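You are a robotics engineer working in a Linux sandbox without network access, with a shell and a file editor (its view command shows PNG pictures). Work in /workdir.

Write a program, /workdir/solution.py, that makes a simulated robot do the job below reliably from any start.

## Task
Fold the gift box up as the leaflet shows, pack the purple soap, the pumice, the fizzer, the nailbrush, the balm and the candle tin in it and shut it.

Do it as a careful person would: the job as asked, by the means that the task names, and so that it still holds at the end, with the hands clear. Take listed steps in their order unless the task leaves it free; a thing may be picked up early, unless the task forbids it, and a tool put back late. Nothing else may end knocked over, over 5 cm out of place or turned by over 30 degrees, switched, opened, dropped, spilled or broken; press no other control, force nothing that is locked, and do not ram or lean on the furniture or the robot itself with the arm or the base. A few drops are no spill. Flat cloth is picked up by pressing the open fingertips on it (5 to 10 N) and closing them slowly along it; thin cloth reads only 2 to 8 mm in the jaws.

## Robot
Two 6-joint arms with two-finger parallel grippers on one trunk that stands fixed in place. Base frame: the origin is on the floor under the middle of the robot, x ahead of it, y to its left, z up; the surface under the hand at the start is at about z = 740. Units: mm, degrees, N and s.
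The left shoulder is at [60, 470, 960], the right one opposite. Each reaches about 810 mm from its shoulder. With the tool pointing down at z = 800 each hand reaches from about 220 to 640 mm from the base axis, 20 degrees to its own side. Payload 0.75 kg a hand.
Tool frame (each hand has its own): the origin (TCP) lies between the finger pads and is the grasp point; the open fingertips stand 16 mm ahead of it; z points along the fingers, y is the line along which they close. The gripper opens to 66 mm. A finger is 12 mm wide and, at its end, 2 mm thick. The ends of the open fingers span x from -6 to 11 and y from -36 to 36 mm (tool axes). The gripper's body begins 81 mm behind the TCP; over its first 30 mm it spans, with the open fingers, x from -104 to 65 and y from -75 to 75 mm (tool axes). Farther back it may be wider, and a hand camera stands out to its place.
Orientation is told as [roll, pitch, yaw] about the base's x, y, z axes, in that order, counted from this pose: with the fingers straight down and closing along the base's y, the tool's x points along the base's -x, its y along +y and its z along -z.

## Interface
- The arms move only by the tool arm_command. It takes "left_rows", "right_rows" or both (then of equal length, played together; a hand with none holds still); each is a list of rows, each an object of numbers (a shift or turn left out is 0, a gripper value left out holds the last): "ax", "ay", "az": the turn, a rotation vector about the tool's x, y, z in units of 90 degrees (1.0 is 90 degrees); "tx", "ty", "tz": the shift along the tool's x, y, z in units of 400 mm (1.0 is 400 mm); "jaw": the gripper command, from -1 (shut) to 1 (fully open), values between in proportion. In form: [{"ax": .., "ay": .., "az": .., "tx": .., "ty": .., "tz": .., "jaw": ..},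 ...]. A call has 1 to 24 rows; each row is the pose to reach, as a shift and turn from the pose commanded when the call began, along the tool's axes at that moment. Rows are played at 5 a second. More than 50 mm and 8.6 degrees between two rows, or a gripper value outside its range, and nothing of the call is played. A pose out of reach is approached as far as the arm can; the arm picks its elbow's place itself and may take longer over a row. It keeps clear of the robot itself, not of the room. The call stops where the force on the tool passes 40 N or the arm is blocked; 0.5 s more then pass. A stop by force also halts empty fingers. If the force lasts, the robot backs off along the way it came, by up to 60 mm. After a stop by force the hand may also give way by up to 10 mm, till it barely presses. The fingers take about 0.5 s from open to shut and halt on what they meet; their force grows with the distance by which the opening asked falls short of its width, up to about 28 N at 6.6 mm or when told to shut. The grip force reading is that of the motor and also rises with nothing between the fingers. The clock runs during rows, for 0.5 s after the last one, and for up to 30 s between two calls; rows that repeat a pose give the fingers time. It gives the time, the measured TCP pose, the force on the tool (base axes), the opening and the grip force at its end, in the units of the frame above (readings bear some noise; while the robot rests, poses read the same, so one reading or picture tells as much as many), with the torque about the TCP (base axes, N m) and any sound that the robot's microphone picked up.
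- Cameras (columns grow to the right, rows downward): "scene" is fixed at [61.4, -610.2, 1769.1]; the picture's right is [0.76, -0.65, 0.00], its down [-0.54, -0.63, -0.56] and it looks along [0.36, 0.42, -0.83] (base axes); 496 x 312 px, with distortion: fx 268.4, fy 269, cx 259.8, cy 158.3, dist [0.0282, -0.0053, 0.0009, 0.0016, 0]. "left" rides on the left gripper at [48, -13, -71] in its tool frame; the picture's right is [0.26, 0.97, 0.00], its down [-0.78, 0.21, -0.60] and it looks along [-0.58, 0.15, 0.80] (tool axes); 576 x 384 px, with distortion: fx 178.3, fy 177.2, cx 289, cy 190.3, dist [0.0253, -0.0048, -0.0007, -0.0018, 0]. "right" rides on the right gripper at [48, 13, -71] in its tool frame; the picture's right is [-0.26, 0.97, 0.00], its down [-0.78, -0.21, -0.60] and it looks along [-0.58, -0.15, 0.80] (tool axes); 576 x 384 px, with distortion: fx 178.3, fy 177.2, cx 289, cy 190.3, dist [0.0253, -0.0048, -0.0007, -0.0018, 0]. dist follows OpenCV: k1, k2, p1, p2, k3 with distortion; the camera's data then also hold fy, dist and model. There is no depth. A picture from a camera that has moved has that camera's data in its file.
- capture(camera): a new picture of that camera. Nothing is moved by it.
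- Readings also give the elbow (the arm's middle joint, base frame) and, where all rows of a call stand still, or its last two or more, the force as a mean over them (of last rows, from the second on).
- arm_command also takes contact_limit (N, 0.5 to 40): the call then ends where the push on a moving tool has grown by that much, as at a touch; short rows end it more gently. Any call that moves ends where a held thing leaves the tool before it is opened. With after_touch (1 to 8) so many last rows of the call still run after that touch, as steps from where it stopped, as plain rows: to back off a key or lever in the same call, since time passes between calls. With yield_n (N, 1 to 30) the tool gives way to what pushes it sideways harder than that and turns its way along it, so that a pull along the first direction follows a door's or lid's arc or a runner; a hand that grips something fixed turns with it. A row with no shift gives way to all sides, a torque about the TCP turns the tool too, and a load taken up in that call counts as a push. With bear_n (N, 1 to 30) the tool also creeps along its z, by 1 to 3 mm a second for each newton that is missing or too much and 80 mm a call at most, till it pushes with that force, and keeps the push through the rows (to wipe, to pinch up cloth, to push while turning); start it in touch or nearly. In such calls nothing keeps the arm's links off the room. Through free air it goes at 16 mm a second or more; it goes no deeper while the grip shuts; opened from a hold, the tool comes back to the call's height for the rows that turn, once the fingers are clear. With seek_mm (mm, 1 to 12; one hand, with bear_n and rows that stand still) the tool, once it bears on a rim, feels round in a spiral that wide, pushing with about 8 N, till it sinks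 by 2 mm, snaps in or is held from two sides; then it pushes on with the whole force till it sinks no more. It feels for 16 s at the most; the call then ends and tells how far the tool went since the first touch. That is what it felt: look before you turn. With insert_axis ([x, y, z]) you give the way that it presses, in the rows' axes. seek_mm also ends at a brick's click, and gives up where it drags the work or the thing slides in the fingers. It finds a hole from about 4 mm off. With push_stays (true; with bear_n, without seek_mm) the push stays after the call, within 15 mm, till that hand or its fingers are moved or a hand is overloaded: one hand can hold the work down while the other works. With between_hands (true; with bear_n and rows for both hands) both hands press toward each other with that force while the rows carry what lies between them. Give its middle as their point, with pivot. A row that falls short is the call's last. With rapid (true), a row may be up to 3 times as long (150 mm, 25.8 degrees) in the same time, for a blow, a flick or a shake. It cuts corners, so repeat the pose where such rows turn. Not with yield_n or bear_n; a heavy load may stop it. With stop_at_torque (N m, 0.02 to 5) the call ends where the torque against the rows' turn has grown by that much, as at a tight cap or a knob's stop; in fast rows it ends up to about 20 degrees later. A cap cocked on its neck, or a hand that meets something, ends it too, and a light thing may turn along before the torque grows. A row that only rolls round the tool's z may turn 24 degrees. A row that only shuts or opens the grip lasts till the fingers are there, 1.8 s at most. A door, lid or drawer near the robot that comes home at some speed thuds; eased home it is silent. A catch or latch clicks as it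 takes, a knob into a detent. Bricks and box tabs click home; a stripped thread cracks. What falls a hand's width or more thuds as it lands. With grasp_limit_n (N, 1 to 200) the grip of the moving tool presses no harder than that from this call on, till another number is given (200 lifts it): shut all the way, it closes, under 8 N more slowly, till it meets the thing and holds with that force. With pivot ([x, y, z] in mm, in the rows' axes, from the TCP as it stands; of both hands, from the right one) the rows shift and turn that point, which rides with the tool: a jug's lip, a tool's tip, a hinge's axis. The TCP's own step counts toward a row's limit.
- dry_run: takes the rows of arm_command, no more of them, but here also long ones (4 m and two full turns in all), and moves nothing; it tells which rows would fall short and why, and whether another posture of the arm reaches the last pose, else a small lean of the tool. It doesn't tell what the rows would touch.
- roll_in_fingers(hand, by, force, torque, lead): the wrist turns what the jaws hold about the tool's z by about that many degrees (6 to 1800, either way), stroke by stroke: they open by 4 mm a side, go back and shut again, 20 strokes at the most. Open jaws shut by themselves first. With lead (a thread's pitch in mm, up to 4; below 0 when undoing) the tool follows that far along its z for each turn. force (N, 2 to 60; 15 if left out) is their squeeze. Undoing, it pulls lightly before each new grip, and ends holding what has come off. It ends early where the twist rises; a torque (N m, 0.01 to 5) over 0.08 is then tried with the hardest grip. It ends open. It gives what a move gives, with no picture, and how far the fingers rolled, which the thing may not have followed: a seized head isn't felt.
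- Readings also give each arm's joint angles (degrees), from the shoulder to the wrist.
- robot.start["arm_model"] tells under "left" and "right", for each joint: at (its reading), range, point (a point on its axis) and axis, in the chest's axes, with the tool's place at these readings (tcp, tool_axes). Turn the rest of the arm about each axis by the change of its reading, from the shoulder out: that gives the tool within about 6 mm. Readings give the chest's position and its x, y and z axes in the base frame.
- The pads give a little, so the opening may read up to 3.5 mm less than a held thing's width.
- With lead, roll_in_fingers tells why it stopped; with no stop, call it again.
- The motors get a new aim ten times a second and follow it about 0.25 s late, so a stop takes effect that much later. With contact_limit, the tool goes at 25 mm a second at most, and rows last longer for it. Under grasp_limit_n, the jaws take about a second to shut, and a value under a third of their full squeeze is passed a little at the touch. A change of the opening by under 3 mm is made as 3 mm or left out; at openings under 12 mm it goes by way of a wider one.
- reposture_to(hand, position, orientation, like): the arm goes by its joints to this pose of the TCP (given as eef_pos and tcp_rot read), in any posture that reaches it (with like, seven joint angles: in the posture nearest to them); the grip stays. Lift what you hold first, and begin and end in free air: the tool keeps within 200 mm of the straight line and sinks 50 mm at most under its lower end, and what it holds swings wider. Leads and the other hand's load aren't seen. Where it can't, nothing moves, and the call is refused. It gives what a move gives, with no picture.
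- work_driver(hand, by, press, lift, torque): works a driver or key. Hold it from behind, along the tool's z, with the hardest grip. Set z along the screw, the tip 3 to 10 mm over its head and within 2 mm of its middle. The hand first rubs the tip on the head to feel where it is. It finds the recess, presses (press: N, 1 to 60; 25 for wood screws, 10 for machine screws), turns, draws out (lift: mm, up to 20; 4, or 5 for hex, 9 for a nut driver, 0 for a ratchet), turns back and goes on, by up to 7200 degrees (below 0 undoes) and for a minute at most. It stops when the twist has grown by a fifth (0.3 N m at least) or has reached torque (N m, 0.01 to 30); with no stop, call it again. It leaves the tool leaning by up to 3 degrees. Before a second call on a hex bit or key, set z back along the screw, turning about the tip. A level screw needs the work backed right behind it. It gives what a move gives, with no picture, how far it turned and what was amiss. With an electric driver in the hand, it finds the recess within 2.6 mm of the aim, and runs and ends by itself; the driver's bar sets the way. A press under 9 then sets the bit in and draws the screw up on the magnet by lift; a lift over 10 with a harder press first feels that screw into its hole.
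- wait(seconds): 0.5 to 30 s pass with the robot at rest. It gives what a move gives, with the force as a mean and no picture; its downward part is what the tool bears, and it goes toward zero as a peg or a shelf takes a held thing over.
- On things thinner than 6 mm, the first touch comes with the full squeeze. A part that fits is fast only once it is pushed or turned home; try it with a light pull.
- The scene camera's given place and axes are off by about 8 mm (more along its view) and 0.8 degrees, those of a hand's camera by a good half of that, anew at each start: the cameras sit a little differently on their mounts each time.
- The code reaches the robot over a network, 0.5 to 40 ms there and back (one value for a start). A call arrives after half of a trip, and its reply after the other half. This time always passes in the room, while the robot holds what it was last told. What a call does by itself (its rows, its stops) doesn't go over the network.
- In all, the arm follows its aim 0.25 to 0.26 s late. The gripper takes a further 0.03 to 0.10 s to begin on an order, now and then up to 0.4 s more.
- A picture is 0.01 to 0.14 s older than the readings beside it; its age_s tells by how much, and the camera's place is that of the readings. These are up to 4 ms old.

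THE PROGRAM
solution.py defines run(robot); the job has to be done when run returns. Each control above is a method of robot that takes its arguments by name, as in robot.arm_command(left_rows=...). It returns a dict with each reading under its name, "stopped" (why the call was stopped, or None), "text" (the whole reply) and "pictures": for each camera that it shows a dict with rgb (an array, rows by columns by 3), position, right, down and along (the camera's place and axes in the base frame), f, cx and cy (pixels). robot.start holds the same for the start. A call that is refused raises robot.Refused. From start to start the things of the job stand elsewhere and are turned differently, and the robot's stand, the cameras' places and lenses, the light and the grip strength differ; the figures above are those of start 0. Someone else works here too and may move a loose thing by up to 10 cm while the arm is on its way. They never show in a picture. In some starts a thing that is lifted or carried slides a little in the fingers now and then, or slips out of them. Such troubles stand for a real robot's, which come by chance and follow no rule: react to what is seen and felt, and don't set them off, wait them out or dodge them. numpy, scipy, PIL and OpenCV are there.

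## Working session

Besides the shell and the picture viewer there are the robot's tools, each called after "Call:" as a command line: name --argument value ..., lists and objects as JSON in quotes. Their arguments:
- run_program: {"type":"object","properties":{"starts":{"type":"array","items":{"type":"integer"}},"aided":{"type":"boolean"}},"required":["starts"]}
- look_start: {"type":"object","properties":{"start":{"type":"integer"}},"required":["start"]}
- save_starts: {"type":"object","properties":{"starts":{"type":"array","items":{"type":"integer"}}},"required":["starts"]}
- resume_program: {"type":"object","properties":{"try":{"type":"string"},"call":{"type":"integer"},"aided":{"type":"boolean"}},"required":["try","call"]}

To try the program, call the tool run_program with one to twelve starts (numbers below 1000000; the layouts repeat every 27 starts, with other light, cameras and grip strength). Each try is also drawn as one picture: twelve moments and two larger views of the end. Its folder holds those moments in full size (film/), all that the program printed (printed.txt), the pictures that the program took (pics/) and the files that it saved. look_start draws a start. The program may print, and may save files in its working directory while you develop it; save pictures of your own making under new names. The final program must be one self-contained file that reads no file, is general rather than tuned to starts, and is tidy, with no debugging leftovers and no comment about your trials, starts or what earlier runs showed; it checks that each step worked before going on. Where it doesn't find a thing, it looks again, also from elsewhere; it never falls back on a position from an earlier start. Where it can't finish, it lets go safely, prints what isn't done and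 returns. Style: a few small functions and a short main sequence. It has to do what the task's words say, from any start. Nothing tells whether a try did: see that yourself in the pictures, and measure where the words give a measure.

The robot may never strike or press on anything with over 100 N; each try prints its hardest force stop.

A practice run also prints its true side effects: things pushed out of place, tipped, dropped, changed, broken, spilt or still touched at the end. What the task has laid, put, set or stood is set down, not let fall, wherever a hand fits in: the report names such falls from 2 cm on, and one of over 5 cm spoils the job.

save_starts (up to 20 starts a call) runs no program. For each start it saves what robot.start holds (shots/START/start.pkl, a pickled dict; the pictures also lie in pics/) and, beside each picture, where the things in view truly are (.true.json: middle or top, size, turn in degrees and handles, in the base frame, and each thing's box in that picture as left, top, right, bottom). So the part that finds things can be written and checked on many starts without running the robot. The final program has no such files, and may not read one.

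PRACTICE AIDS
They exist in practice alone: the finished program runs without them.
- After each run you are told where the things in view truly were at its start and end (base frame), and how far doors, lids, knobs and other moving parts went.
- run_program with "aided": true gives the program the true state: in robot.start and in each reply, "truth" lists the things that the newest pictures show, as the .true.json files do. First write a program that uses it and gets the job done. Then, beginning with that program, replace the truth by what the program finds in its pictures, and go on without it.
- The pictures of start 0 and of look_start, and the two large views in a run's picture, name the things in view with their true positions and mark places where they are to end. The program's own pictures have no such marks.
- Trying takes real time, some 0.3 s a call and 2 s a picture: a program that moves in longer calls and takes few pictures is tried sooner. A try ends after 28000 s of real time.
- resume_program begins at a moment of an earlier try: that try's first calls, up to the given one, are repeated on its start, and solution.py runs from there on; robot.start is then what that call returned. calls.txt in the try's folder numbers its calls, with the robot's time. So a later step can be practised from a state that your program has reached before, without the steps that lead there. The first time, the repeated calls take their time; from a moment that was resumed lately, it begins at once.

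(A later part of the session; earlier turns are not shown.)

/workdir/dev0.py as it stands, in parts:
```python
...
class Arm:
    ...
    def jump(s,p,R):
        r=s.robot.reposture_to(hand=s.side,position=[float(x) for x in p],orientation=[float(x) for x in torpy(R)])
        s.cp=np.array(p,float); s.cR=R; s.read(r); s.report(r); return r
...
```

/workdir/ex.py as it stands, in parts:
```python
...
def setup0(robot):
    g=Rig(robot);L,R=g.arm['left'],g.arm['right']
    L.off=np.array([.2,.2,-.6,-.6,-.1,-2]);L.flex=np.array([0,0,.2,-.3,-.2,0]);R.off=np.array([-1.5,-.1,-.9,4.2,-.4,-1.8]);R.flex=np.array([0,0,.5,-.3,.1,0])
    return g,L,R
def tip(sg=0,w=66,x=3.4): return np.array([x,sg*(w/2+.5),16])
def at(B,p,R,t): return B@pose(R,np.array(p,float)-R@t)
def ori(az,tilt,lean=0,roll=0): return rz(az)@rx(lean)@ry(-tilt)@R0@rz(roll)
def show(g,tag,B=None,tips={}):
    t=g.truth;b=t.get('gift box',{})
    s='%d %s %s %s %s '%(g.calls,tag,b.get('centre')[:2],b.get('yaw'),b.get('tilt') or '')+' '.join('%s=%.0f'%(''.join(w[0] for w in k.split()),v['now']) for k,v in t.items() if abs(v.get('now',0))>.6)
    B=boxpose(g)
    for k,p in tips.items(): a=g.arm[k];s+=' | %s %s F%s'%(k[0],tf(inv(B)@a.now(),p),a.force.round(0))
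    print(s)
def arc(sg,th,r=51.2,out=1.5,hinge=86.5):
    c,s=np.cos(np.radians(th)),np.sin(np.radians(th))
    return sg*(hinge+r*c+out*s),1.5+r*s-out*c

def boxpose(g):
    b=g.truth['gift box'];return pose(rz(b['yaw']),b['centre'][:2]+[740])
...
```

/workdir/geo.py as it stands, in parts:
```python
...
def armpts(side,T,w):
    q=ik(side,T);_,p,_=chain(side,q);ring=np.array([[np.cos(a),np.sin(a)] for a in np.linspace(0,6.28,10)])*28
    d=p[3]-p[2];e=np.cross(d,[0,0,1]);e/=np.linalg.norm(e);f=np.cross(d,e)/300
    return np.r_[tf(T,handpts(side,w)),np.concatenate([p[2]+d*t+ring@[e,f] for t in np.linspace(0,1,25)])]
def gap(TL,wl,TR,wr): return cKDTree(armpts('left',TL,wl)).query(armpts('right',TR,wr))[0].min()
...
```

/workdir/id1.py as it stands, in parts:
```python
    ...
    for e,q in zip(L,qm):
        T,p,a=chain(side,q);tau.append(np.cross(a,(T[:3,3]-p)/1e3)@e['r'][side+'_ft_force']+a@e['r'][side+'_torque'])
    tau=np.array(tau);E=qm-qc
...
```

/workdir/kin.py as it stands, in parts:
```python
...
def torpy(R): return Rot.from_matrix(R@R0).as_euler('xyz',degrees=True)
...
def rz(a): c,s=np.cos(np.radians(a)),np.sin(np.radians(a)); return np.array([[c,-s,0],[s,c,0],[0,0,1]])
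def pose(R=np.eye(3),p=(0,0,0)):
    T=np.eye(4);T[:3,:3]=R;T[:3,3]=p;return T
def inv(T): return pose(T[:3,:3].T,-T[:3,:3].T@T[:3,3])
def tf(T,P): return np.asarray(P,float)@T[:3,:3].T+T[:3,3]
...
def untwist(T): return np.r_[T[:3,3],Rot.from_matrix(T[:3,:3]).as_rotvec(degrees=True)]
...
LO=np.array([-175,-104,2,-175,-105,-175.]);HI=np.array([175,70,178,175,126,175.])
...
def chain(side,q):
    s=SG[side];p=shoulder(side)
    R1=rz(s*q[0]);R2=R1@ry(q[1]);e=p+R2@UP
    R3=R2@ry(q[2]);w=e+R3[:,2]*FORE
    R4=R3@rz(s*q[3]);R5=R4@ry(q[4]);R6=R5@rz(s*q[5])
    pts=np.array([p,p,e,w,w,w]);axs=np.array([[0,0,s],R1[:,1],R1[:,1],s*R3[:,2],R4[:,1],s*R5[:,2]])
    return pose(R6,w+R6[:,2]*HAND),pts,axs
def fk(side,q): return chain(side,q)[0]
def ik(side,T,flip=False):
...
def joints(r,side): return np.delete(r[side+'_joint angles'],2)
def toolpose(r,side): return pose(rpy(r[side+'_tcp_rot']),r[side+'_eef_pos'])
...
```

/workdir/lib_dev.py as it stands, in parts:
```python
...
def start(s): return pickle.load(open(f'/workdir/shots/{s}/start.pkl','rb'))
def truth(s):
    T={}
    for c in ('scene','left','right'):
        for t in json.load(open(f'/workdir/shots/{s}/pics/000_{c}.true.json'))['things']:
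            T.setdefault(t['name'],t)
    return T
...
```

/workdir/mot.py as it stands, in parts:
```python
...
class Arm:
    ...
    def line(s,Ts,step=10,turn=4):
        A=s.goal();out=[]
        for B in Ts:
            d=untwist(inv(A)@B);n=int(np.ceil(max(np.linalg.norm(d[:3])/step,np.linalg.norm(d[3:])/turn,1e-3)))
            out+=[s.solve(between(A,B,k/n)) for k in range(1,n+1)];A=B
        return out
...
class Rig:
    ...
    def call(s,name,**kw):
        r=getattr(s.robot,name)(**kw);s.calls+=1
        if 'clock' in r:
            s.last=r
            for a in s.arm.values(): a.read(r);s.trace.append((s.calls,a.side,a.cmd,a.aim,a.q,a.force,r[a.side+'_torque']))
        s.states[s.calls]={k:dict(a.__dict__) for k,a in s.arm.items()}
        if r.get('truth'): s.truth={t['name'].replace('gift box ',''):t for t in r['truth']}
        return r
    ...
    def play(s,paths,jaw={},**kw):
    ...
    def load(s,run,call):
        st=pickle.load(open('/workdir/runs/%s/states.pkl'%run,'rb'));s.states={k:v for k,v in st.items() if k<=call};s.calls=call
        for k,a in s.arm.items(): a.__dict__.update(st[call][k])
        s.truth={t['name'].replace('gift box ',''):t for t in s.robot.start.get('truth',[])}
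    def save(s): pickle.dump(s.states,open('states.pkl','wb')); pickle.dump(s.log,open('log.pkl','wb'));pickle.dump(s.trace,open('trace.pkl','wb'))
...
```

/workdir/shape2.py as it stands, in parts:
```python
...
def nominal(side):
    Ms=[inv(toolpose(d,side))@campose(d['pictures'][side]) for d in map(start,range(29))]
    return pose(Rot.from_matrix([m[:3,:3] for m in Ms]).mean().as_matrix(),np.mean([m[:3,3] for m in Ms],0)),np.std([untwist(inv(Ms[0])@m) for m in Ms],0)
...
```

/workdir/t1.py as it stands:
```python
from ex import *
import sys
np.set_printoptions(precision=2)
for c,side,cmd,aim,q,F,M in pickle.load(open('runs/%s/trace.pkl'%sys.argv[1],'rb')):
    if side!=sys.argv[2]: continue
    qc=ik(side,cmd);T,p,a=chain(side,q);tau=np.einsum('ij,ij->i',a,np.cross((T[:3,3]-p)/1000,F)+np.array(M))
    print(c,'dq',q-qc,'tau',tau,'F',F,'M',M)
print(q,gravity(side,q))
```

```bash
cd /workdir; tail -8 runs/013_start0/calls.txt | cut -c1-150; cat > solution.py <<'E'
import sys,time; sys.path.insert(0,'/workdir')
from ex import *
def run(robot):
    g,L,R=setup0(robot);g.load('013_start0',40);B=pose(rz(12),[395,5,740])
    RL=ori(-90,35,0);RR=ori(0,10,15)
    tl=tip(0,0,8.4);tr=tip(-1,66,8.4)
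    S=lambda t:(print(round(time.time()-t0),end=' '),show(g,t,B,{'right':tr}));t0=time.time()
    def P(th,r,out=1.5):
        v,z=arc(-1,th,r,out,88.3);return at(B,[-110,v,z],RR,tr)
    prev=60
    for top,hold in ((130,0),(130,0),(130,30),(130,60),(130,120),(150,0),(165,0),(178,0)):
        g.play({'right':R.line([P(t,46) for t in np.linspace(prev,top,8)],8)})
        for k in range(hold//30): g.call('wait',seconds=30)
        S('to%d %d'%(top,hold))
        g.play({'right':R.line([P(t,46) for t in np.linspace(top,prev,8)],10)});S('back')
    g.play({'right':R.line([P(60,75),P(100,75),P(140,70),P(150,46)],10)});S('inside')
    for low in (80,60,40,20):
        g.play({'right':R.line([P(t,46,-1.5) for t in np.linspace(140,low,8)],8)});S('to%d'%low)
        g.play({'right':R.line([P(t,46,-1.5) for t in np.linspace(low,140,8)],10)});S('back')
    g.save()
E
```

```text
33 55.6 s capture
34 59.4 s arm_command
35 74.9 s wait
36 74.9 s capture
37 78.6 s arm_command
38 78.6 s capture
39 99.1 s wait
40 99.1 s capture
```

Call:
resume_program --try "013_start0" --call 40 --aided true

```text
start 0: the program ran to its end; ended at 396 s after 32 calls; force stops 0; side effects: gift box is still touched; picture: runs/014_start0/film.png
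truly, at the start (base frame, mm): gift box middle [390.0, 13.0, 741.0], turned 12.0 degrees; purple soap middle [550.0, 255.0, 750.0], turned 81.0 degrees; gift box inside top [389.0, 14.0, 743.0], turned 12.0 degrees; pumice middle [572.0, 496.0, 750.0], turned 145.0 degrees; fizzer middle [681.0, -171.0, 749.0], turned 29.0 degrees; nailbrush middle [674.0, -369.0, 751.0], turned 100.0 degrees; balm middle [423.0, 543.0, 749.0], turned 128.0 degrees; candle tin middle [529.0, -372.0, 749.0], turned -107.0 degrees; gift box left back ear middle [256.0, 104.0, 741.0], turned to 0.0 degrees (shut 90.0, open 0.0); gift box back wall middle [365.0, 127.0, 741.0], turned to -0.0 degrees (shut 90.0, open 0.0); gift box left lid wing middle [242.0, 219.0, 741.0], turned to 0.0 degrees (shut 90.0, open 0.0); gift box left side middle [280.0, -11.0, 741.0], turned to 0.0 degrees (shut 90.0, open 0.0); gift box lid middle [342.0, 237.0, 741.0], turned to 0.0 degrees (shut 90.0, open 0.0); gift box right back ear middle [475.0, 150.0, 741.0], turned to 0.0 degrees (shut 90.0, open 0.0); gift box right lid wing middle [441.0, 261.0, 741.0], turned to 0.0 degrees (shut 90.0, open 0.0); gift box lid flap middle [320.0, 342.0, 741.0], turned to 0.0 degrees (shut 90.0, open 0.0)
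truly, at the end (base frame, mm): gift box middle [397.0, 3.0, 741.0], turned 12.0 degrees; purple soap middle [550.0, 255.0, 750.0], turned 81.0 degrees; gift box inside top [396.0, 5.0, 743.0], turned 12.0 degrees; pumice middle [572.0, 496.0, 750.0], turned 145.0 degrees; fizzer middle [681.0, -171.0, 749.0], turned 29.0 degrees; nailbrush middle [674.0, -369.0, 751.0], turned 100.0 degrees; balm middle [423.0, 543.0, 749.0], turned 128.0 degrees; candle tin middle [529.0, -372.0, 749.0], turned -107.0 degrees; gift box left side middle [287.0, -21.0, 741.0], turned to 0.1 degrees (shut 90.0, open 0.0); gift box left front ear middle [310.0, -124.0, 765.0], turned to 52.3 degrees (shut 90.0, open 0.0); gift box left back ear middle [262.0, 93.0, 742.0], turned to 0.2 degrees (shut 90.0, open 0.0); gift box back wall middle [371.0, 118.0, 741.0], turned to 0.1 degrees (shut 90.0, open 0.0); gift box front wall middle [422.0, -111.0, 742.0], turned to 0.0 degrees (shut 90.0, open 0.0); gift box wall top middle [428.0, -139.0, 742.0], turned to -0.0 degrees (shut 90.0, open 0.0); gift box right side middle [506.0, 27.0, 742.0], turned to 0.0 degrees (shut 90.0, open 0.0); gift box right back ear middle [481.0, 141.0, 742.0], turned to 0.1 degrees (shut 90.0, open 0.0)
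truly, parts that move: gift box left back ear turns from 90 (shut) to 0 (open) degrees: 0 at the start, 0 to 0.2 on the way, 0.2 at the end; gift box back wall turns from 90 (shut) to 0 (open) degrees: -0 at the start, -0 to 0.1 on the way, 0.1 at the end; gift box left lid wing turns from 90 (shut) to 0 (open) degrees: 0 at the start, 0 to 0 on the way, 0 at the end; gift box left side turns from 90 (shut) to 0 (open) degrees: 0 at the start, 0 to 0.6 on the way, 0.1 at the end; gift box lid turns from 90 (shut) to 0 (open) degrees: 0 at the start, 0 to 0 on the way, 0 at the end; gift box right back ear turns from 90 (shut) to 0 (open) degrees: 0 at the start, 0 to 0.1 on the way, 0.1 at the end; gift box right lid wing turns from 90 (shut) to 0 (open) degrees: 0 at the start, 0 to 0 on the way, 0 at the end; gift box lid flap turns from 90 (shut) to 0 (open) degrees: 0 at the start, 0 to 0 on the way, 0 at the end
5 41 to130 0 [396.0, 4.0] 12.0  lfe=129 | r [-109.8  -59.2   37.8] F[-3. -6.  2.]
9 42 back [396.0, 4.0] 12.0  lfe=77 | r [-110.  -110.1   40.7] F[ 3.  6. -4.]
15 43 to130 0 [396.0, 4.0] 12.0  lfe=128 | r [-109.9  -60.6   38.1] F[-2. -6.  2.]
18 44 back [396.0, 4.0] 12.0  lfe=77 | r [-110.1 -110.    41. ] F[ 3.  4. -3.]
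62 46 to130 30 [396.0, 4.0] 12.0  lfe=131 | r [-108.5  -57.4   38.4] F[-1. -2.  2.]
66 47 back [396.0, 4.0] 12.0  lfe=78 | r [-109.5 -110.3   40.2] F[ 4.  7. -3.]
149 50 to130 60 [396.0, 3.0] 12.0  lfe=132 | r [-108.7  -56.1   36.8] F[ 0. -1.  1.]
154 51 back [396.0, 3.0] 12.0  lfe=78 | r [-110.6 -109.4   41.1] F[ 2.  6. -4.]
365 56 to130 120 [396.0, 3.0] 12.0  lfe=133 | r [-107.7  -55.9   36.1] F[ 1. -0.  1.]
371 57 back [396.0, 3.0] 12.0  lfe=79 | r [-110.  -110.    39.8] F[ 4.  6. -3.]
378 58 to150 0 [396.0, 3.0] 12.0  lfe=148 | r [-109.5  -48.1   26.3] F[-2. -7.  2.]
384 59 back [397.0, 3.0] 12.0  lfe=83 | r [-110.9 -108.8   41.1] F[ 4.  6. -3.]
392 60 to165 0 [397.0, 3.0] 12.0  lfe=162 | r [-110.7  -42.2   15.1] F[-2. -6.  2.]
398 61 back [397.0, 3.0] 12.0  lfe=88 | r [-111.  -109.9   41.2] F[ 3.  3. -4.]
403 62 to178 0 [397.0, 3.0] 12.0  lfe=172 | r [-110.8  -40.3    7. ] F[ -4. -11.   8.]
409 63 back [397.0, 3.0] 12.0  lfe=95 | r [-110.7 -109.6   40.9] F[ 4.  6. -3.]
415 64 inside [397.0, 3.0] 12.0  lfe=95 | r [-111.8  -46.1   26.9] F[0. 1. 3.]
418 65 to80 [397.0, 3.0] 12.0  lfe=77 | r [-111.4  -90.7   48. ] F[ 4.  6. -3.]
423 66 back [397.0, 3.0] 12.0  lfe=77 | r [-112.3  -49.9   29.2] F[-2. -6.  2.]
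428 67 to60 [397.0, 3.0] 12.0  lfe=60 | r [-110.8 -107.4   42.7] F[ 4.  5. -3.]
432 68 back [397.0, 3.0] 12.0  lfe=74 | r [-110.4  -50.2   30.2] F[-2. -6.  2.]
438 69 to40 [397.0, 3.0] 12.0  lfe=44 | r [-111.5 -118.    33. ] F[0. 2. 2.]
445 70 back [397.0, 3.0] 12.0  lfe=73 | r [-111.6  -49.3   29.6] F[-2. -5.  2.]
452 71 to20 [397.0, 3.0] 12.0  lfe=21 | r [-110.1 -127.4   18.5] F[1. 1. 3.]
458 72 back [397.0, 3.0] 12.0  lfe=52 | r [-112.3  -50.5   30.4] F[-3. -6.  2.]
```

```bash
cd /workdir; python3 t1.py 012_start0 right | awk 'NR%2==1' | cut -c1-150; python3 t1.py 012_start0 left | awk 'NR%2==1' | cut -c1-150;  python3 t1.py 014_start0 right | awk 'NR%2==0 || NR>30' | cut -c1-150
```

```text
1 dq [ 0.01 -0.01  0.01  0.   -0.    0.01] tau [-0.3  -0.12 -0.1  -0.16 -0.01 -0.01] F [-0.5 -0.7  0.3] M [0.0, -0.01, 0.01]
3 dq [ 0.08  0.31  0.12  0.04  0.2  -0.21] tau [ 0.35 -0.93 -0.78  0.   -0.21 -0.03] F [-0.2  1.2  1.6] M [-0.12, -0.02, 0.01]
6 dq [1.75 2.32 1.16 0.22 0.12 0.21] tau [2.04 3.46 2.73 0.42 0.95 0.08] F [-4.7 -1.2 -5.4] M [0.09, 0.05, -0.06]
10 dq [ 1.7   2.13  1.46  0.73  0.1  -0.32] tau [1.83 3.18 3.44 0.47 1.39 0.09] F [-5.5 -4.  -4.4] M [0.13, 0.1, -0.04]
14 dq [ 0.08  0.26  1.21  0.03 -0.33  0.09] tau [ 0.33  0.51  2.46 -0.03  1.49 -0.05] F [-4.8 -7.7 -0.1] M [0.13, -0.14, 0.02]
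20 dq [-0.1   2.04 -0.2   0.23  0.21 -0.3 ] tau [-0.08  0.79 -1.72  0.03 -1.05  0.03] F [ 3.   7.4 -3.5] M [-0.11, 0.08, -0.02]
24 dq [-0.01  1.69  0.13 -0.18  0.12  0.13] tau [-0.2   0.01 -1.33 -0.06 -0.7  -0.03] F [ 2.2  4.4 -1.2] M [-0.09, 0.05, 0.04]
1 dq [ -23.96   18.59   19.42   41.97  -73.09 -113.65] tau [ 0.1  -1.46 -1.07  0.06 -0.11 -0.06] F [ 0.5 -0.4  2.7] M [0.09, 0.11, -0.12]
3 dq [-0.04 -0.7   0.55  0.26  0.18 -0.06] tau [-0.04 -6.69 -1.54  0.07  0.72 -0.08] F [-6.4  5.9 14.5] M [0.01, 0.02, -0.12]
6 dq [-0.36 -0.5   0.2   0.46  0.21 -0.31] tau [-0.6  -5.58 -2.42  0.21  0.36 -0.04] F [-1.5  2.9 10.5] M [-0.09, 0.02, -0.12]
10 dq [-0.36 -0.49  0.11  0.64  0.14 -0.47] tau [-0.19 -6.93 -2.95  0.23  0.58 -0.07] F [-2.6  2.9 13.1] M [-0.05, -0.01, -0.11]
14 dq [-0.75 -0.33 -0.1   0.74  0.09 -0.53] tau [-0.43 -5.14 -2.8   0.29  0.33  0.  ] F [0.2 1.  8.9] M [-0.1, 0.05, -0.09]
20 dq [-0.7  -0.35 -0.13  0.49 -0.07 -0.18] tau [-0.69 -5.36 -2.94  0.29  0.2  -0.02] F [0.4 1.3 9.2] M [-0.08, -0.02, -0.05]
24 dq [-0.07  1.66  0.75 -0.4   0.01  0.25] tau [ 0.06  1.34  0.09 -0.02 -0.22 -0.01] F [ 2. -2. -3.] M [-0.02, -0.09, 0.05]
42 dq [ 0.19  1.78 -0.19 -0.34  0.11  0.68] tau [ 0.23  0.82 -1.48  0.02 -0.91 -0.03] F [ 3.2  5.7 -3.8] M [-0.1, 0.02, 0.02]
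44 dq [ 0.2   1.62  0.08 -0.11 -0.26  0.24] tau [-0.05  0.67 -1.17  0.03 -0.77  0.01] F [ 2.9  4.2 -3.2] M [0.02, 0.03, 0.0]
46 dq [-0.15  0.48  0.37  0.04  0.3  -0.08] tau [-0.19 -0.39  0.34  0.    0.32  0.03] F [-0.6 -1.8  1.5] M [-0.04, 0.06, -0.02]
48 dq [-0.26  0.36  0.94  0.07  0.27 -0.04] tau [-0.08  0.04  2.15 -0.    1.31  0.01] F [-3.3 -6.2  2.4] M [-0.1, 0.07, -0.01]
50 dq [-0.08  0.74  0.27  0.    0.28  0.05] tau [-0.32 -0.58 -0.24 -0.06 -0.01  0.01] F [ 0.4 -0.6  1.3] M [-0.01, 0.0, -0.01]
52 dq [-0.15  0.5   0.67 -0.15  0.41  0.03] tau [-0.47  0.38  2.19 -0.14  1.28 -0.01] F [-2.3 -6.1  1.6] M [-0.16, 0.04, 0.0]
54 dq [-0.17  0.87  0.18  0.13  0.17 -0.05] tau [ 0.19 -0.01  0.21  0.02  0.15  0.01] F [-0.7 -0.4  0.3] M [-0.05, -0.02, -0.02]
56 dq [-0.15  0.94  0.07 -0.01  0.28  0.  ] tau [-0.5  -0.46 -0.41 -0.15 -0.13 -0.04] F [ 1.2 -0.1  0.8] M [-0.02, -0.01, 0.04]
58 dq [-0.18  0.36  0.59 -0.29  0.67  0.25] tau [-0.52  0.38  2.32 -0.05  1.34  0.06] F [-2.5 -6.6  1.8] M [-0.1, 0.06, -0.06]
60 dq [-0.25  0.46  0.45  0.44  0.75 -0.53] tau [-0.26  0.26  2.09 -0.06  1.27 -0.01] F [-2.5 -5.9  2.1] M [-0.16, 0.09, 0.01]
62 dq [-0.16  0.04  0.78 -0.41  0.45  0.54] tau [-0.48 -1.66  2.48 -0.2   1.82 -0.07] F [ -4.4 -10.6   7.8] M [-0.18, -0.04, 0.03]
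64 dq [ 0.26  0.14  0.13 -0.49  0.03  0.62] tau [-0.01 -1.42 -1.04 -0.06 -0.23 -0.04] F [0.5 0.8 2.8] M [-0.14, 0.01, 0.02]
66 dq [-0.03  0.31  1.04  0.24  0.04 -0.36] tau [-0.46  0.04  2.02 -0.05  1.26  0.03] F [-2.3 -6.2  2.4] M [-0.12, 0.12, -0.01]
68 dq [-0.28  0.43  0.53  0.41  0.64 -0.51] tau [-0.46  0.08  1.98 -0.17  1.21 -0.04] F [-2.2 -6.1  2.2] M [-0.15, 0.0, 0.02]
70 dq [ 0.07  0.46  0.65 -0.35  0.36  0.34] tau [-0.15 -0.01  1.71 -0.05  1.1  -0.01] F [-2.4 -5.1  2.2] M [-0.16, 0.05, 0.0]
71 dq [-0.04  0.5  -0.4   0.55  0.4  -0.63] tau [-0.16 -1.59 -1.45 -0.04 -0.41 -0.03] F [1.4 1.3 3.2] M [-0.15, 0.04, 0.02]
72 dq [-0.09  0.24  0.82  0.17  0.61 -0.12] tau [-0.14  0.27  2.    0.03  1.18  0.04] F [-2.7 -5.5  1.7] M [-0.08, 0.1, -0.03]
[61.58 31.25 99.87  0.44 31.02 47.54] [0.   8.05 3.43 0.08 0.38 0.03]
```

```bash
cd /workdir; cat > mot.py <<'E'
import pickle,os
from kin import *
def gravity(side,q):
    T,pts,axs=chain(side,q)
    coms=[(1,0.8,(pts[1]+2*pts[2])/3),(2,0.75,(pts[2]+pts[3])/2),(5,1.0,pts[3]+T[:3,2]*95-T[:3,0]*15)]
    g=np.zeros(6)
    for k,m,c in coms:
        d=c-pts[:k+1]; g[:k+1]+=m*9.81e-3*(axs[:k+1,1]*d[:,0]-axs[:k+1,0]*d[:,1])
    return g
SAG=np.array([0,.14,.11,.3,.3,0]);PLAY0=np.array([.1,.05,.2,.18,.22,.12]);PLAY1=np.array([0,.09,.06,0,0,0])
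STIFF=np.array([1.2,2.9,3.,1.,3.,.6])
TIP=16.;ZERO=np.zeros(3)
def between(A,B,f):
    d=untwist(inv(A)@B)
    return pose(A[:3,:3]@Rot.from_rotvec(d[3:]*f,degrees=True).as_matrix(),A[:3,3]+(B[:3,3]-A[:3,3])*f)
def yielding(side,q,F,t=(0,0,16)):
    T,p,a=chain(side,q);return np.cross(a,(tf(T,t)-p)/1e3)@F/STIFF
class Arm:
    def __init__(s,side,r):
        s.side=side;s.off=np.zeros(6);s.flex=np.zeros(6);s.read(r);s.cmd=toolpose(r,side);s.aim=s.q.copy();s.way=np.zeros(6);s.jaw=66.;s.bias=np.zeros(6)
    def read(s,r):
        q=joints(r,s.side);s.q=q+np.clip(ik(s.side,toolpose(r,s.side),q[4]<0)-q,-.2,.2) if abs(q[4])>10 and q[2]>20 else q
        s.force=np.array(r[s.side+'_ft_force']);s.width=r[s.side+'_width']
    def true(s,q): return fk(s.side,q+s.off+s.flex*gravity(s.side,q))
    def now(s): return s.true(s.q)
    def goal(s): return s.true(s.aim)
    def solve(s,T):
        q=ik(s.side,T)
        if q is None: raise ValueError('out of reach %s %s'%(s.side,T[:3,3]))
        q=q-s.off-s.flex*gravity(s.side,q)
        if (q<LO+2).any() or (q>HI-2).any() or q[2]<22: raise ValueError('joint limit %s %s %s'%(s.side,T[:3,3],q))
        return q
    def line(s,Ts,step=10,turn=4,t=(0,0,16)):
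        """Ts: poses or (pose, force) pairs; gives rows of aim and bias"""
        A=s.goal();b0=s.bias;out=[]
        for B in Ts:
            B,F=B if isinstance(B,tuple) else (B,ZERO)
            b1=yielding(s.side,s.solve(B),F,t)
            d=untwist(inv(A)@B);n=int(np.ceil(max(np.linalg.norm(d[:3])/step,np.linalg.norm(d[3:])/turn,abs(b1-b0).max()/1.2,1e-3)))
            out+=[np.r_[s.solve(between(A,B,k/n)),b0+(b1-b0)*k/n] for k in range(1,n+1)];A=B;b0=b1
        return out
    def swing(s,T,step=35):
        q=s.solve(T);n=1
        while True:
            qs=[s.aim+(q-s.aim)*k/n for k in range(n+1)];Ts=[fk(s.side,x) for x in qs]
            d=np.array([untwist(inv(a)@b) for a,b in zip(Ts,Ts[1:])])
            f=max(np.linalg.norm(d[:,:3],axis=1).max()/step,np.linalg.norm(d[:,3:],axis=1).max()/7)
            if f<=1: return [np.r_[x,np.zeros(6)] for x in qs[1:]]
            n=max(n+1,int(n*f))
    def command(s):
        g=gravity(s.side,s.aim);return fk(s.side,s.aim+s.bias-SAG*g+s.way*(PLAY0+PLAY1*abs(g)))
    def commands(s,rows):
        out=[]
        for r in rows:
            d=r[:6]-s.aim;d=np.where(abs(d)>.01,d,r[6:]-s.bias);way=np.where(abs(d)>.01,np.sign(d),s.way);flip=(abs(way-s.way)[1:3]>.5).any();s.way=way
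            if flip: out.append(s.command())
            s.aim=r[:6];s.bias=r[6:];out.append(s.command())
        return out
    def load(s,t=(0,0,16)):
        """force that the tip exerts, from how far the joints give"""
        T,p,a=chain(s.side,s.q);J=np.cross(a,(tf(T,t)-p)/1e3)/STIFF[:,None]
        return np.linalg.lstsq(J,s.aim+s.bias-s.q,rcond=None)[0]
class Rig:
    def __init__(s,robot):
        s.robot=robot;s.arm={k:Arm(k,robot.start) for k in ('left','right')};s.calls=0;s.states={};s.trace=[];s.log=[];s.last=robot.start
        s.truth={t['name'].replace('gift box ',''):t for t in robot.start.get('truth',[])}
    def call(s,name,**kw):
        r=getattr(s.robot,name)(**kw);s.calls+=1
        if 'clock' in r:
            s.last=r
            for a in s.arm.values(): a.read(r);s.trace.append((s.calls,a.side,a.cmd,a.aim,a.q,a.force,r[a.side+'_torque']))
            snd=[l for l in r['text'].split('\n') if 'sound' in l.lower() or 'heard' in l.lower()]
            if snd: print('   ',snd)
        s.states[s.calls]={k:dict(a.__dict__) for k,a in s.arm.items()}
        if r.get('truth'): s.truth={t['name'].replace('gift box ',''):t for t in r['truth']}
        return r
    def jump(s,side,T):
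        a=s.arm[side];q=a.solve(T);T=fk(side,q);a.cmd=T;a.aim=q;a.bias=np.zeros(6)
        s.call('reposture_to',hand=side,position=T[:3,3].tolist(),orientation=torpy(T[:3,:3]).tolist())
    def play(s,paths,jaw={},**kw):
        cmds={k:s.arm[k].commands(v) or [s.arm[k].cmd] for k,v in paths.items()};n=max(map(len,cmds.values()))
        for k in jaw: s.arm[k].jaw=jaw[k]
        for i in range(0,n,24):
            rows={}
            for k,c in cmds.items():
                a=s.arm[k];part=[c[min(j,len(c)-1)] for j in range(i,min(i+24,n))]
                rows[k+'_rows']=[dict(zip(('tx','ty','tz','ax','ay','az'),(untwist(inv(a.cmd)@t)/[400,400,400,90,90,90]).tolist()),jaw=a.jaw/33-1) for t in part]
                a.cmd=part[-1]
            r=s.call('arm_command',**rows,**kw)
            if r['stopped'] or 'short' in r['text']: print('STOP',r['stopped'],[l for l in r['text'].split('\n') if not l.startswith(('left_','right_','chest','clock'))]); return r
        return r
    def snap(s,cam,tag=''):
        r=s.call('capture',camera=cam);pic=r['pictures'][cam]
        s.log.append(dict(cam=cam,pic=pic,tag=tag,call=s.calls,read={k:v for k,v in s.last.items() if k not in('pictures','truth')},truth=r.get('truth'),true={k:a.now() for k,a in s.arm.items()}))
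        return pic
    def load(s,run,call):
        st=pickle.load(open('/workdir/runs/%s/states.pkl'%run,'rb'));s.states={k:v for k,v in st.items() if k<=call};s.calls=call
        for k,a in s.arm.items(): a.__dict__.update(st[call][k])
    def save(s): pickle.dump(s.states,open('states.pkl','wb')); pickle.dump(s.log,open('log.pkl','wb'));pickle.dump(s.trace,open('trace.pkl','wb'))
E
sed -i 's/a.force.round(0))/a.force.round(0))+" L%s"%(B[:3,:3].T@a.load(p)).round(0)/' ex.py
cat > t2.py <<'E'
from ex import *
from geo import *
B=pose(rz(12),[390,13,740])
for tw,lw,rw in ((12,-20,0),(20,-20,0),(12,-20,180)):
  for az,th,rh in ((-90,35,0),(-120,30,0),(-130,35,0),(-130,30,90),(-130,30,-90),(-110,25,150),(-140,40,0)):
    H=at(B,[-10,45,3],ori(az,th,0,rh),tip(0,0));o=[]
    for t in (0,90,165):
        u,z=arc(-1,t,43);W=at(B,[u,-30,z],ori(90,tw,lw,rw),tip(1 if rw==0 else -1));o.append(gap(H,0,W,66))
    print(tw,lw,rw,az,th,rh,np.array(o),ik('left',H)[3:],ik('right',W)[3:])
E
python3 t2.py
```

```text
12 -20 0 -90 35 0 [53.1 41.3  4.3] [ 70.6  18.8 -96.6] [-10.3  29.2 -39.5]
12 -20 0 -120 30 0 [46.8 27.5  2. ] [ 43.2  41.7 -97.2] [-10.3  29.2 -39.5]
12 -20 0 -130 35 0 [62.3 37.5  1.8] [  46.9   50.2 -109.9] [-10.3  29.2 -39.5]
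12 -20 0 -130 30 90 [64.9 35.  18.4] [ 40.5  48.5 166.1] [-10.3  29.2 -39.5]
12 -20 0 -130 30 -90 [64.9 33.8 18.4] [ 39.8  49.4 -13.1] [-10.3  29.2 -39.5]
12 -20 0 -110 25 150 [62.3 55.7 15.7] [ 35.8  35.3 129.2] [-10.3  29.2 -39.5]
12 -20 0 -140 40 0 [75.2 46.9  7.4] [  47.6   60.6 -118.3] [-10.3  29.2 -39.5]
20 -20 0 -90 35 0 [65.9 49.2  7.1] [ 70.6  18.8 -96.6] [  6.9  20.1 -57.7]
20 -20 0 -120 30 0 [60.6 34.4  0.9] [ 43.2  41.7 -97.2] [  6.9  20.1 -57.7]
20 -20 0 -130 35 0 [74.6 44.   8.9] [  46.9   50.2 -109.9] [  6.9  20.1 -57.7]
20 -20 0 -130 30 90 [72.  42.1 35.5] [ 40.5  48.5 166.1] [  6.9  20.1 -57.7]
20 -20 0 -130 30 -90 [72.  40.3 35.5] [ 39.8  49.4 -13.1] [  6.9  20.1 -57.7]
20 -20 0 -110 25 150 [71.5 59.9 33.5] [ 35.8  35.3 129.2] [  6.9  20.1 -57.7]
20 -20 0 -140 40 0 [85.5 53.2 24.2] [  47.6   60.6 -118.3] [  6.9  20.1 -57.7]
12 -20 180 -90 35 0 [58.2 33.6 19.3] [ 70.6  18.8 -96.6] [-10.1  28.3 139.8]
12 -20 180 -120 30 0 [52.5 21.1 11.9] [ 43.2  41.7 -97.2] [-10.1  28.3 139.8]
12 -20 180 -130 35 0 [67.3 37.6 22.9] [  46.9   50.2 -109.9] [-10.1  28.3 139.8]
12 -20 180 -130 30 90 [69.6 39.4 13.3] [ 40.5  48.5 166.1] [-10.1  28.3 139.8]
12 -20 180 -130 30 -90 [69.6 37.6 13.3] [ 39.8  49.4 -13.1] [-10.1  28.3 139.8]
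12 -20 180 -110 25 150 [58.2 45.7 40.8] [ 35.8  35.3 129.2] [-10.1  28.3 139.8]
12 -20 180 -140 40 0 [79.3 52.1 33.6] [  47.6   60.6 -118.3] [-10.1  28.3 139.8]
```

```bash
cd /workdir; cat > solution.py <<'E'
import sys; sys.path.insert(0,'/workdir')
from ex import *
def run(robot):
    g,L,R=setup0(robot);B=pose(rz(12),[390,13,740])
    RL=ori(-110,27,0,150);RR=ori(90,15,-20)
    tl=tip(0,0,-1.7);tr=tip(1,66,8.4)
    g.jump('left',at(B,[-10,45,120],RL,tl));g.jump('right',at(B,[-148,-30,100],RR,tr))
    g.play({'left':L.line([at(B,[-10,45,20],RL,tl),at(B,[-10,45,1],RL,tl),(at(B,[-10,45,1],RL,tl),[0,0,-22])]),'right':R.line([at(B,[-148,-30,20],RR,tr)])},jaw={'left':0})
    S=lambda t:show(g,t,B,{'left':tl,'right':tr});g.snap('right');S('above')
    B=boxpose(g)
    def P(th,r,N=0,T=0,out=1.5):
        u,z=arc(-1,th,r,out);c,s=np.cos(np.radians(th)),np.sin(np.radians(th))
        return at(B,[u,-30,z],RR,tr),B[:3,:3]@[N*c+T*s,0,-N*s+T*c]
    g.play({'right':R.line([P(10,62),P(-1.5,60),P(-1.5,51),P(-1.5,51,8)],4,t=tr)});S('push')
    for a,b in ((0,10),(10,20),(20,32),(32,45)):
        g.play({'right':R.line([P(t,51,8,t*.07) for t in np.linspace(a,b,3)[1:]],4,t=tr)});S('up%d'%b)
    g.snap('right')
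    g.play({'right':R.line([P(t,51,8,t*.02) for t in (35,25)]+[P(22,64)],6,t=tr)});S('off');g.snap('right')
    if g.truth['left side']['now']>8:
        g.play({'right':R.line([P(2,62),P(2,44)],6,t=tr)});S('under')
        for th in (20,40,60,80,100,120,140,160,172):
            g.play({'right':R.line([P(t,43,0,1+t*.055) for t in (th-10,th)],6,t=tr)});S('to%d'%th)
            if th in (80,172): g.snap('right');g.snap('left')
        g.call('wait',seconds=8);S('held')
        g.play({'right':R.line([P(t,43,0,max(0,t-90)*.1) for t in range(170,60,-10)],8,t=tr)});S('back');g.snap('right');g.snap('left')
    g.save()
E
```

```text
(no output)
```

Call:
run_program --starts '[0]' --aided true

```text
start 0: the program ran to its end; ended at 18 s after 12 calls; force stops 1, the hardest at 42 N; side effects: gift box is still touched; picture: runs/015_start0/film.png
truly, at the start (base frame, mm): gift box middle [390.0, 13.0, 741.0], turned 12.0 degrees; purple soap middle [550.0, 255.0, 750.0], turned 81.0 degrees; gift box inside top [389.0, 14.0, 743.0], turned 12.0 degrees; pumice middle [572.0, 496.0, 750.0], turned 145.0 degrees; fizzer middle [681.0, -171.0, 749.0], turned 29.0 degrees; nailbrush middle [674.0, -369.0, 751.0], turned 100.0 degrees; balm middle [423.0, 543.0, 749.0], turned 128.0 degrees; candle tin middle [529.0, -372.0, 749.0], turned -107.0 degrees; gift box left back ear middle [256.0, 104.0, 741.0], turned to 0.0 degrees (shut 90.0, open 0.0); gift box back wall middle [365.0, 127.0, 741.0], turned to -0.0 degrees (shut 90.0, open 0.0); gift box left lid wing middle [242.0, 219.0, 741.0], turned to 0.0 degrees (shut 90.0, open 0.0); gift box left side middle [280.0, -11.0, 741.0], turned to 0.0 degrees (shut 90.0, open 0.0); gift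 box lid middle [342.0, 237.0, 741.0], turned to 0.0 degrees (shut 90.0, open 0.0); gift box right back ear middle [475.0, 150.0, 741.0], turned to 0.0 degrees (shut 90.0, open 0.0); gift box right lid wing middle [441.0, 261.0, 741.0], turned to 0.0 degrees (shut 90.0, open 0.0); gift box lid flap middle [320.0, 342.0, 741.0], turned to 0.0 degrees (shut 90.0, open 0.0)
truly, at the end (base frame, mm): gift box middle [390.0, 12.0, 741.0], turned 12.0 degrees; purple soap middle [550.0, 255.0, 750.0], turned 81.0 degrees; gift box inside top [389.0, 14.0, 743.0], turned 12.0 degrees; pumice middle [572.0, 496.0, 750.0], turned 145.0 degrees; fizzer middle [681.0, -171.0, 749.0], turned 29.0 degrees; nailbrush middle [674.0, -369.0, 751.0], turned 100.0 degrees; balm middle [423.0, 543.0, 749.0], turned 128.0 degrees; candle tin middle [529.0, -372.0, 749.0], turned -107.0 degrees; gift box back wall middle [365.0, 127.0, 742.0], turned to 0.2 degrees (shut 90.0, open 0.0); gift box left side middle [280.0, -11.0, 742.0], turned to 0.1 degrees (shut 90.0, open 0.0); gift box left front ear middle [305.0, -126.0, 742.0], turned to 0.1 degrees (shut 90.0, open 0.0); gift box left back ear middle [256.0, 103.0, 742.0], turned to 0.2 degrees (shut 90.0, open 0.0); gift box right side middle [500.0, 36.0, 742.0], turned to 0.2 degrees (shut 90.0, open 0.0); gift box right back ear middle [475.0, 150.0, 742.0], turned to 0.1 degrees (shut 90.0, open 0.0); gift box front wall middle [414.0, -102.0, 742.0], turned to 0.3 degrees (shut 90.0, open 0.0); gift box lid middle [342.0, 237.0, 742.0], turned to -0.3 degrees (shut 90.0, open 0.0)
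truly, parts that move: gift box left back ear turns from 90 (shut) to 0 (open) degrees: 0 at the start, 0 to 0.2 on the way, 0.2 at the end; gift box back wall turns from 90 (shut) to 0 (open) degrees: -0 at the start, -0 to 0.2 on the way, 0.2 at the end; gift box left lid wing turns from 90 (shut) to 0 (open) degrees: 0 at the start, 0 to 0 on the way, 0 at the end; gift box left side turns from 90 (shut) to 0 (open) degrees: 0 at the start, 0 to 0.1 on the way, 0.1 at the end; gift box lid turns from 90 (shut) to 0 (open) degrees: 0 at the start, -0.3 to 0 on the way, -0.3 at the end; gift box right back ear turns from 90 (shut) to 0 (open) degrees: 0 at the start, 0 to 0.1 on the way, 0.1 at the end; gift box right lid wing turns from 90 (shut) to 0 (open) degrees: 0 at the start, 0 to 0 on the way, 0 at the end; gift box lid flap turns from 90 (shut) to 0 (open) degrees: 0 at the start, 0 to 0 on the way, 0 at the end
4 above [390.0, 13.0] 12.0   | l [-10.7  45.5   0.7] F[ 1. -2. 36.] L[  0.  -0. -22.] | r [-147.9  -30.8   21. ] F[1. 0. 2.] L[ 1.  2. -2.]
STOP stopped in row 2 (left hand): the force on the tool passed its limit at 42 N (the readings are from after the stop); the commanded pose is now the measured one ["right hand out of reach, approached as far as the arm can: row 1 (row 1: the arm would meet the robot's body; short by 3.0 mm and 0.0 degrees)", "right joints allow a turn about the tool's z of: [190.0, -150.0]", 'stops so far: 1, the hardest at 42 N', 'stopped in row 2 (left hand): the force on the tool passed its limit at 42 N (the readings are from after the stop); the commanded pose is now the measured one']
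5 push [389.0, 13.0] 12.0   | l [-10.8  45.2   1.6] F[-3.  4.  6.] L[  1.  -2. -24.] | r [-147.6  -30.9   20.8] F[-0. -1. -0.] L[ 35.  32. -42.]
6 up10 [390.0, 13.0] 12.0   | l [-11.5  45.4   1.8] F[-2.  3.  3.] L[  1.  -3. -24.] | r [-153.2  -38.    18.6] F[-0. -1. -5.] L[ 33.  29. -35.]
7 up20 [390.0, 12.0] 12.0   | l [-11.3  46.3   1.9] F[-2.  2.  2.] L[  1.  -3. -24.] | r [-151.8  -37.1   26.2] F[ 0. -1. -5.] L[ 33.  29. -34.]
8 up32 [390.0, 12.0] 12.0   | l [-11.3  46.1   1.9] F[-1.  2.  2.] L[  1.  -3. -24.] | r [-146.7  -37.8   33.8] F[ 1.  0. -4.] L[ 32.  26. -31.]
9 up45 [390.0, 12.0] 12.0   | l [-11.3  46.1   2.1] F[-2.  2.  1.] L[  1.  -3. -24.] | r [-141.5  -37.6   41. ] F[-0.  2. -4.] L[ 30.  24. -29.]
STOP None ["right hand out of reach, approached as far as the arm can: row 9 (row 9: the arm would meet the robot's body; short by 10.0 mm and 1.0 degrees)", "right joints allow a turn about the tool's z of: [20.0, 0.0]", 'stops so far: 1, the hardest at 42 N']
11 off [390.0, 12.0] 12.0   | l [-11.2  46.1   2. ] F[-1.  1.  1.] L[  1.  -2. -24.] | r [-173.   -28.7   30.4] F[ 3.  6. -3.] L[ 26.  26. -30.]
```

```bash
cd /workdir; cat > solution.py <<'E'
import sys; sys.path.insert(0,'/workdir')
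from ex import *
from geo import *
def run(robot):
    g,L,R=setup0(robot);R.off[:]=0;R.flex[:]=0
    first=True
    for name,RR in (('vert az90',ori(90,0,0)),('vert az0',ori(0,0,0)),('lean20',ori(90,15,-20)),('lean20 t32',ori(90,32,-20)),('lean40',ori(90,15,-40)),('in20',ori(90,15,20))):
      for y in (-50,-250):
        g.jump('right',pose(RR,[330,y,860]))
        for z in (756,800,850):
            xs=np.arange(300,60,-10);Ts=[pose(RR,[x,y,z]) for x in xs]
            rows=[dict(zip(('tx','ty','tz','ax','ay','az'),(untwist(inv(R.cmd)@t)/[400,400,400,90,90,90]).tolist())) for t in Ts]
            r=robot.dry_run(right_rows=rows)
            if first: print(r.keys(),r['text'][:900]);first=False
            import re
            m=re.search(r'row (\d+)[^)]*?short by ([\d.]+)',r['text'])
            if m:
                x=xs[int(m[1])-1]+float(m[2]);P=armpts('right',pose(RR,[x,y,z]),66)
                print(name,y,z,'x',x,'body' in r['text'],[(h,P[P[:,2]<h,0].min().round() if (P[:,2]<h).any() else None) for h in (800,830,860,900,950,1100)])
            else: print(name,y,z,'free')
E
sed -i 's/P\[P\[:,2\]<h,0\].min().round()/int(P[P[:,2]<h,0].min())/' solution.py
```

```text
(no output)
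```

Call:
run_program --starts '[0]'

```text
start 0: the program ran to its end; ended at 24 s after 48 calls; force stops 0; side effects: none; picture: runs/016_start0/film.png
truly, at the start (base frame, mm): gift box middle [390.0, 13.0, 741.0], turned 12.0 degrees; purple soap middle [550.0, 255.0, 750.0], turned 81.0 degrees; gift box inside top [389.0, 14.0, 743.0], turned 12.0 degrees; pumice middle [572.0, 496.0, 750.0], turned 145.0 degrees; fizzer middle [681.0, -171.0, 749.0], turned 29.0 degrees; nailbrush middle [674.0, -369.0, 751.0], turned 100.0 degrees; balm middle [423.0, 543.0, 749.0], turned 128.0 degrees; candle tin middle [529.0, -372.0, 749.0], turned -107.0 degrees; gift box left back ear middle [256.0, 104.0, 741.0], turned to 0.0 degrees (shut 90.0, open 0.0); gift box back wall middle [365.0, 127.0, 741.0], turned to -0.0 degrees (shut 90.0, open 0.0); gift box left lid wing middle [242.0, 219.0, 741.0], turned to 0.0 degrees (shut 90.0, open 0.0); gift box left side middle [280.0, -11.0, 741.0], turned to 0.0 degrees (shut 90.0, open 0.0); gift box lid middle [342.0, 237.0, 741.0], turned to 0.0 degrees (shut 90.0, open 0.0); gift box right back ear middle [475.0, 150.0, 741.0], turned to 0.0 degrees (shut 90.0, open 0.0); gift box right lid wing middle [441.0, 261.0, 741.0], turned to 0.0 degrees (shut 90.0, open 0.0); gift box lid flap middle [320.0, 342.0, 741.0], turned to 0.0 degrees (shut 90.0, open 0.0)
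truly, at the end (base frame, mm): gift box middle [390.0, 13.0, 741.0], turned 12.0 degrees; purple soap middle [550.0, 255.0, 750.0], turned 81.0 degrees; gift box inside top [389.0, 14.0, 743.0], turned 12.0 degrees; pumice middle [572.0, 496.0, 750.0], turned 145.0 degrees; fizzer middle [681.0, -171.0, 749.0], turned 29.0 degrees; nailbrush middle [674.0, -369.0, 751.0], turned 100.0 degrees; balm middle [423.0, 543.0, 749.0], turned 128.0 degrees; candle tin middle [529.0, -372.0, 749.0], turned -107.0 degrees; gift box left front ear middle [304.0, -126.0, 741.0], turned to -0.0 degrees (shut 90.0, open 0.0); gift box inner wall middle [426.0, -158.0, 741.0], turned to 0.0 degrees (shut 90.0, open 0.0); gift box wall top middle [420.0, -130.0, 741.0], turned to -0.0 degrees (shut 90.0, open 0.0); gift box front wall middle [414.0, -102.0, 741.0], turned to -0.0 degrees (shut 90.0, open 0.0); gift box left side middle [280.0, -11.0, 741.0], turned to 0.0 degrees (shut 90.0, open 0.0); gift box right front ear middle [524.0, -79.0, 741.0], turned to -0.0 degrees (shut 90.0, open 0.0); gift box left back ear middle [256.0, 104.0, 741.0], turned to 0.0 degrees (shut 90.0, open 0.0); gift box back wall middle [365.0, 127.0, 741.0], turned to -0.0 degrees (shut 90.0, open 0.0)
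truly, parts that move: gift box left back ear turns from 90 (shut) to 0 (open) degrees: 0 at the start, 0 to 0 on the way, 0 at the end; gift box back wall turns from 90 (shut) to 0 (open) degrees: -0 at the start, -0 to -0 on the way, -0 at the end; gift box left lid wing turns from 90 (shut) to 0 (open) degrees: 0 at the start, 0 to 0 on the way, 0 at the end; gift box left side turns from 90 (shut) to 0 (open) degrees: 0 at the start, 0 to 0 on the way, 0 at the end; gift box lid turns from 90 (shut) to 0 (open) degrees: 0 at the start, 0 to 0 on the way, 0 at the end; gift box right back ear turns from 90 (shut) to 0 (open) degrees: 0 at the start, 0 to 0 on the way, 0 at the end; gift box right lid wing turns from 90 (shut) to 0 (open) degrees: 0 at the start, 0 to 0 on the way, 0 at the end; gift box lid flap turns from 90 (shut) to 0 (open) degrees: 0 at the start, 0 to 0 on the way, 0 at the end
ue [(800, 184), (830, 174), (860, 171), (900, 134), (950, 134), (1100, 134)]
vert az0 -250 850 x 188.0 True [(800, None), (830, None), (860, 171), (900, 161), (950, 124), (1100, 124)]
lean20 -50 756 x 284.0 True [(800, 188), (830, 177), (860, 177), (900, 177), (950, 177), (1100, 139)]
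lean20 -50 800 x 255.0 True [(800, 198), (830, 179), (860, 153), (900, 148), (950, 148), (1100, 125)]
lean20 -50 850 x 219.0 True [(800, None), (830, 184), (860, 153), (900, 121), (950, 112), (1100, 105)]
lean20 -250 756 x 334.0 False [(800, 238), (830, 227), (860, 227), (900, 227), (950, 227), (1100, 194)]
lean20 -250 800 x 255.0 True [(800, 198), (830, 179), (860, 153), (900, 148), (950, 148), (1100, 129)]
lean20 -250 850 x 219.0 True [(800, None), (830, 184), (860, 153), (900, 121), (950, 112), (1100, 99)]
lean20 t32 -50 756 x 354.0 False [(800, 258), (830, 248), (860, 248), (900, 248), (950, 248), (1100, 193)]
lean20 t32 -50 800 x 309.0 False [(800, 247), (830, 218), (860, 207), (900, 203), (950, 203), (1100, 170)]
lean20 t32 -50 850 x 222.0 True [(800, None), (830, 184), (860, 155), (900, 124), (950, 116), (1100, 110)]
lean20 t32 -250 756 free
lean20 t32 -250 800 free
lean20 t32 -250 850 x 223.0 True [(800, None), (830, 185), (860, 156), (900, 125), (950, 117), (1100, 101)]
lean40 -50 756 x 299.0 True [(800, 174), (830, 174), (860, 171), (900, 138), (950, 131), (1100, 112)]
lean40 -50 800 x 300.0 True [(800, 221), (830, 177), (860, 175), (900, 175), (950, 135), (1100, 114)]
lean40 -50 850 x 241.0 True [(800, None), (830, 190), (860, 134), (900, 116), (950, 116), (1100, 73)]
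lean40 -250 756 x 299.0 True [(800, 174), (830, 174), (860, 171), (900, 138), (950, 131), (1100, 131)]
lean40 -250 800 x 299.0 True [(800, 220), (830, 176), (860, 174), (900, 174), (950, 134), (1100, 126)]
lean40 -250 850 x 241.0 True [(800, None), (830, 190), (860, 134), (900, 116), (950, 116), (1100, 72)]
in20 -50 756 x 222.0 True [(800, 178), (830, 177), (860, 174), (900, 174), (950, 174), (1100, 174)]
in20 -50 800 x 222.0 True [(800, 183), (830, 179), (860, 177), (900, 174), (950, 174), (1100, 174)]
in20 -50 850 x 154.0 True [(800, None), (830, 178), (860, 113), (900, 109), (950, 106), (1100, 106)]
in20 -250 756 x 222.0 True [(800, 178), (830, 177), (860, 174), (900, 174), (950, 174), (1100, 174)]
in20 -250 800 x 222.0 True [(800, 183), (830, 179), (860, 177), (900, 174), (950, 174), (1100, 174)]
in20 -250 850 x 154.0 True [(800, None), (830, 178), (860, 113), (900, 109), (950, 106), (1100, 106)]
```

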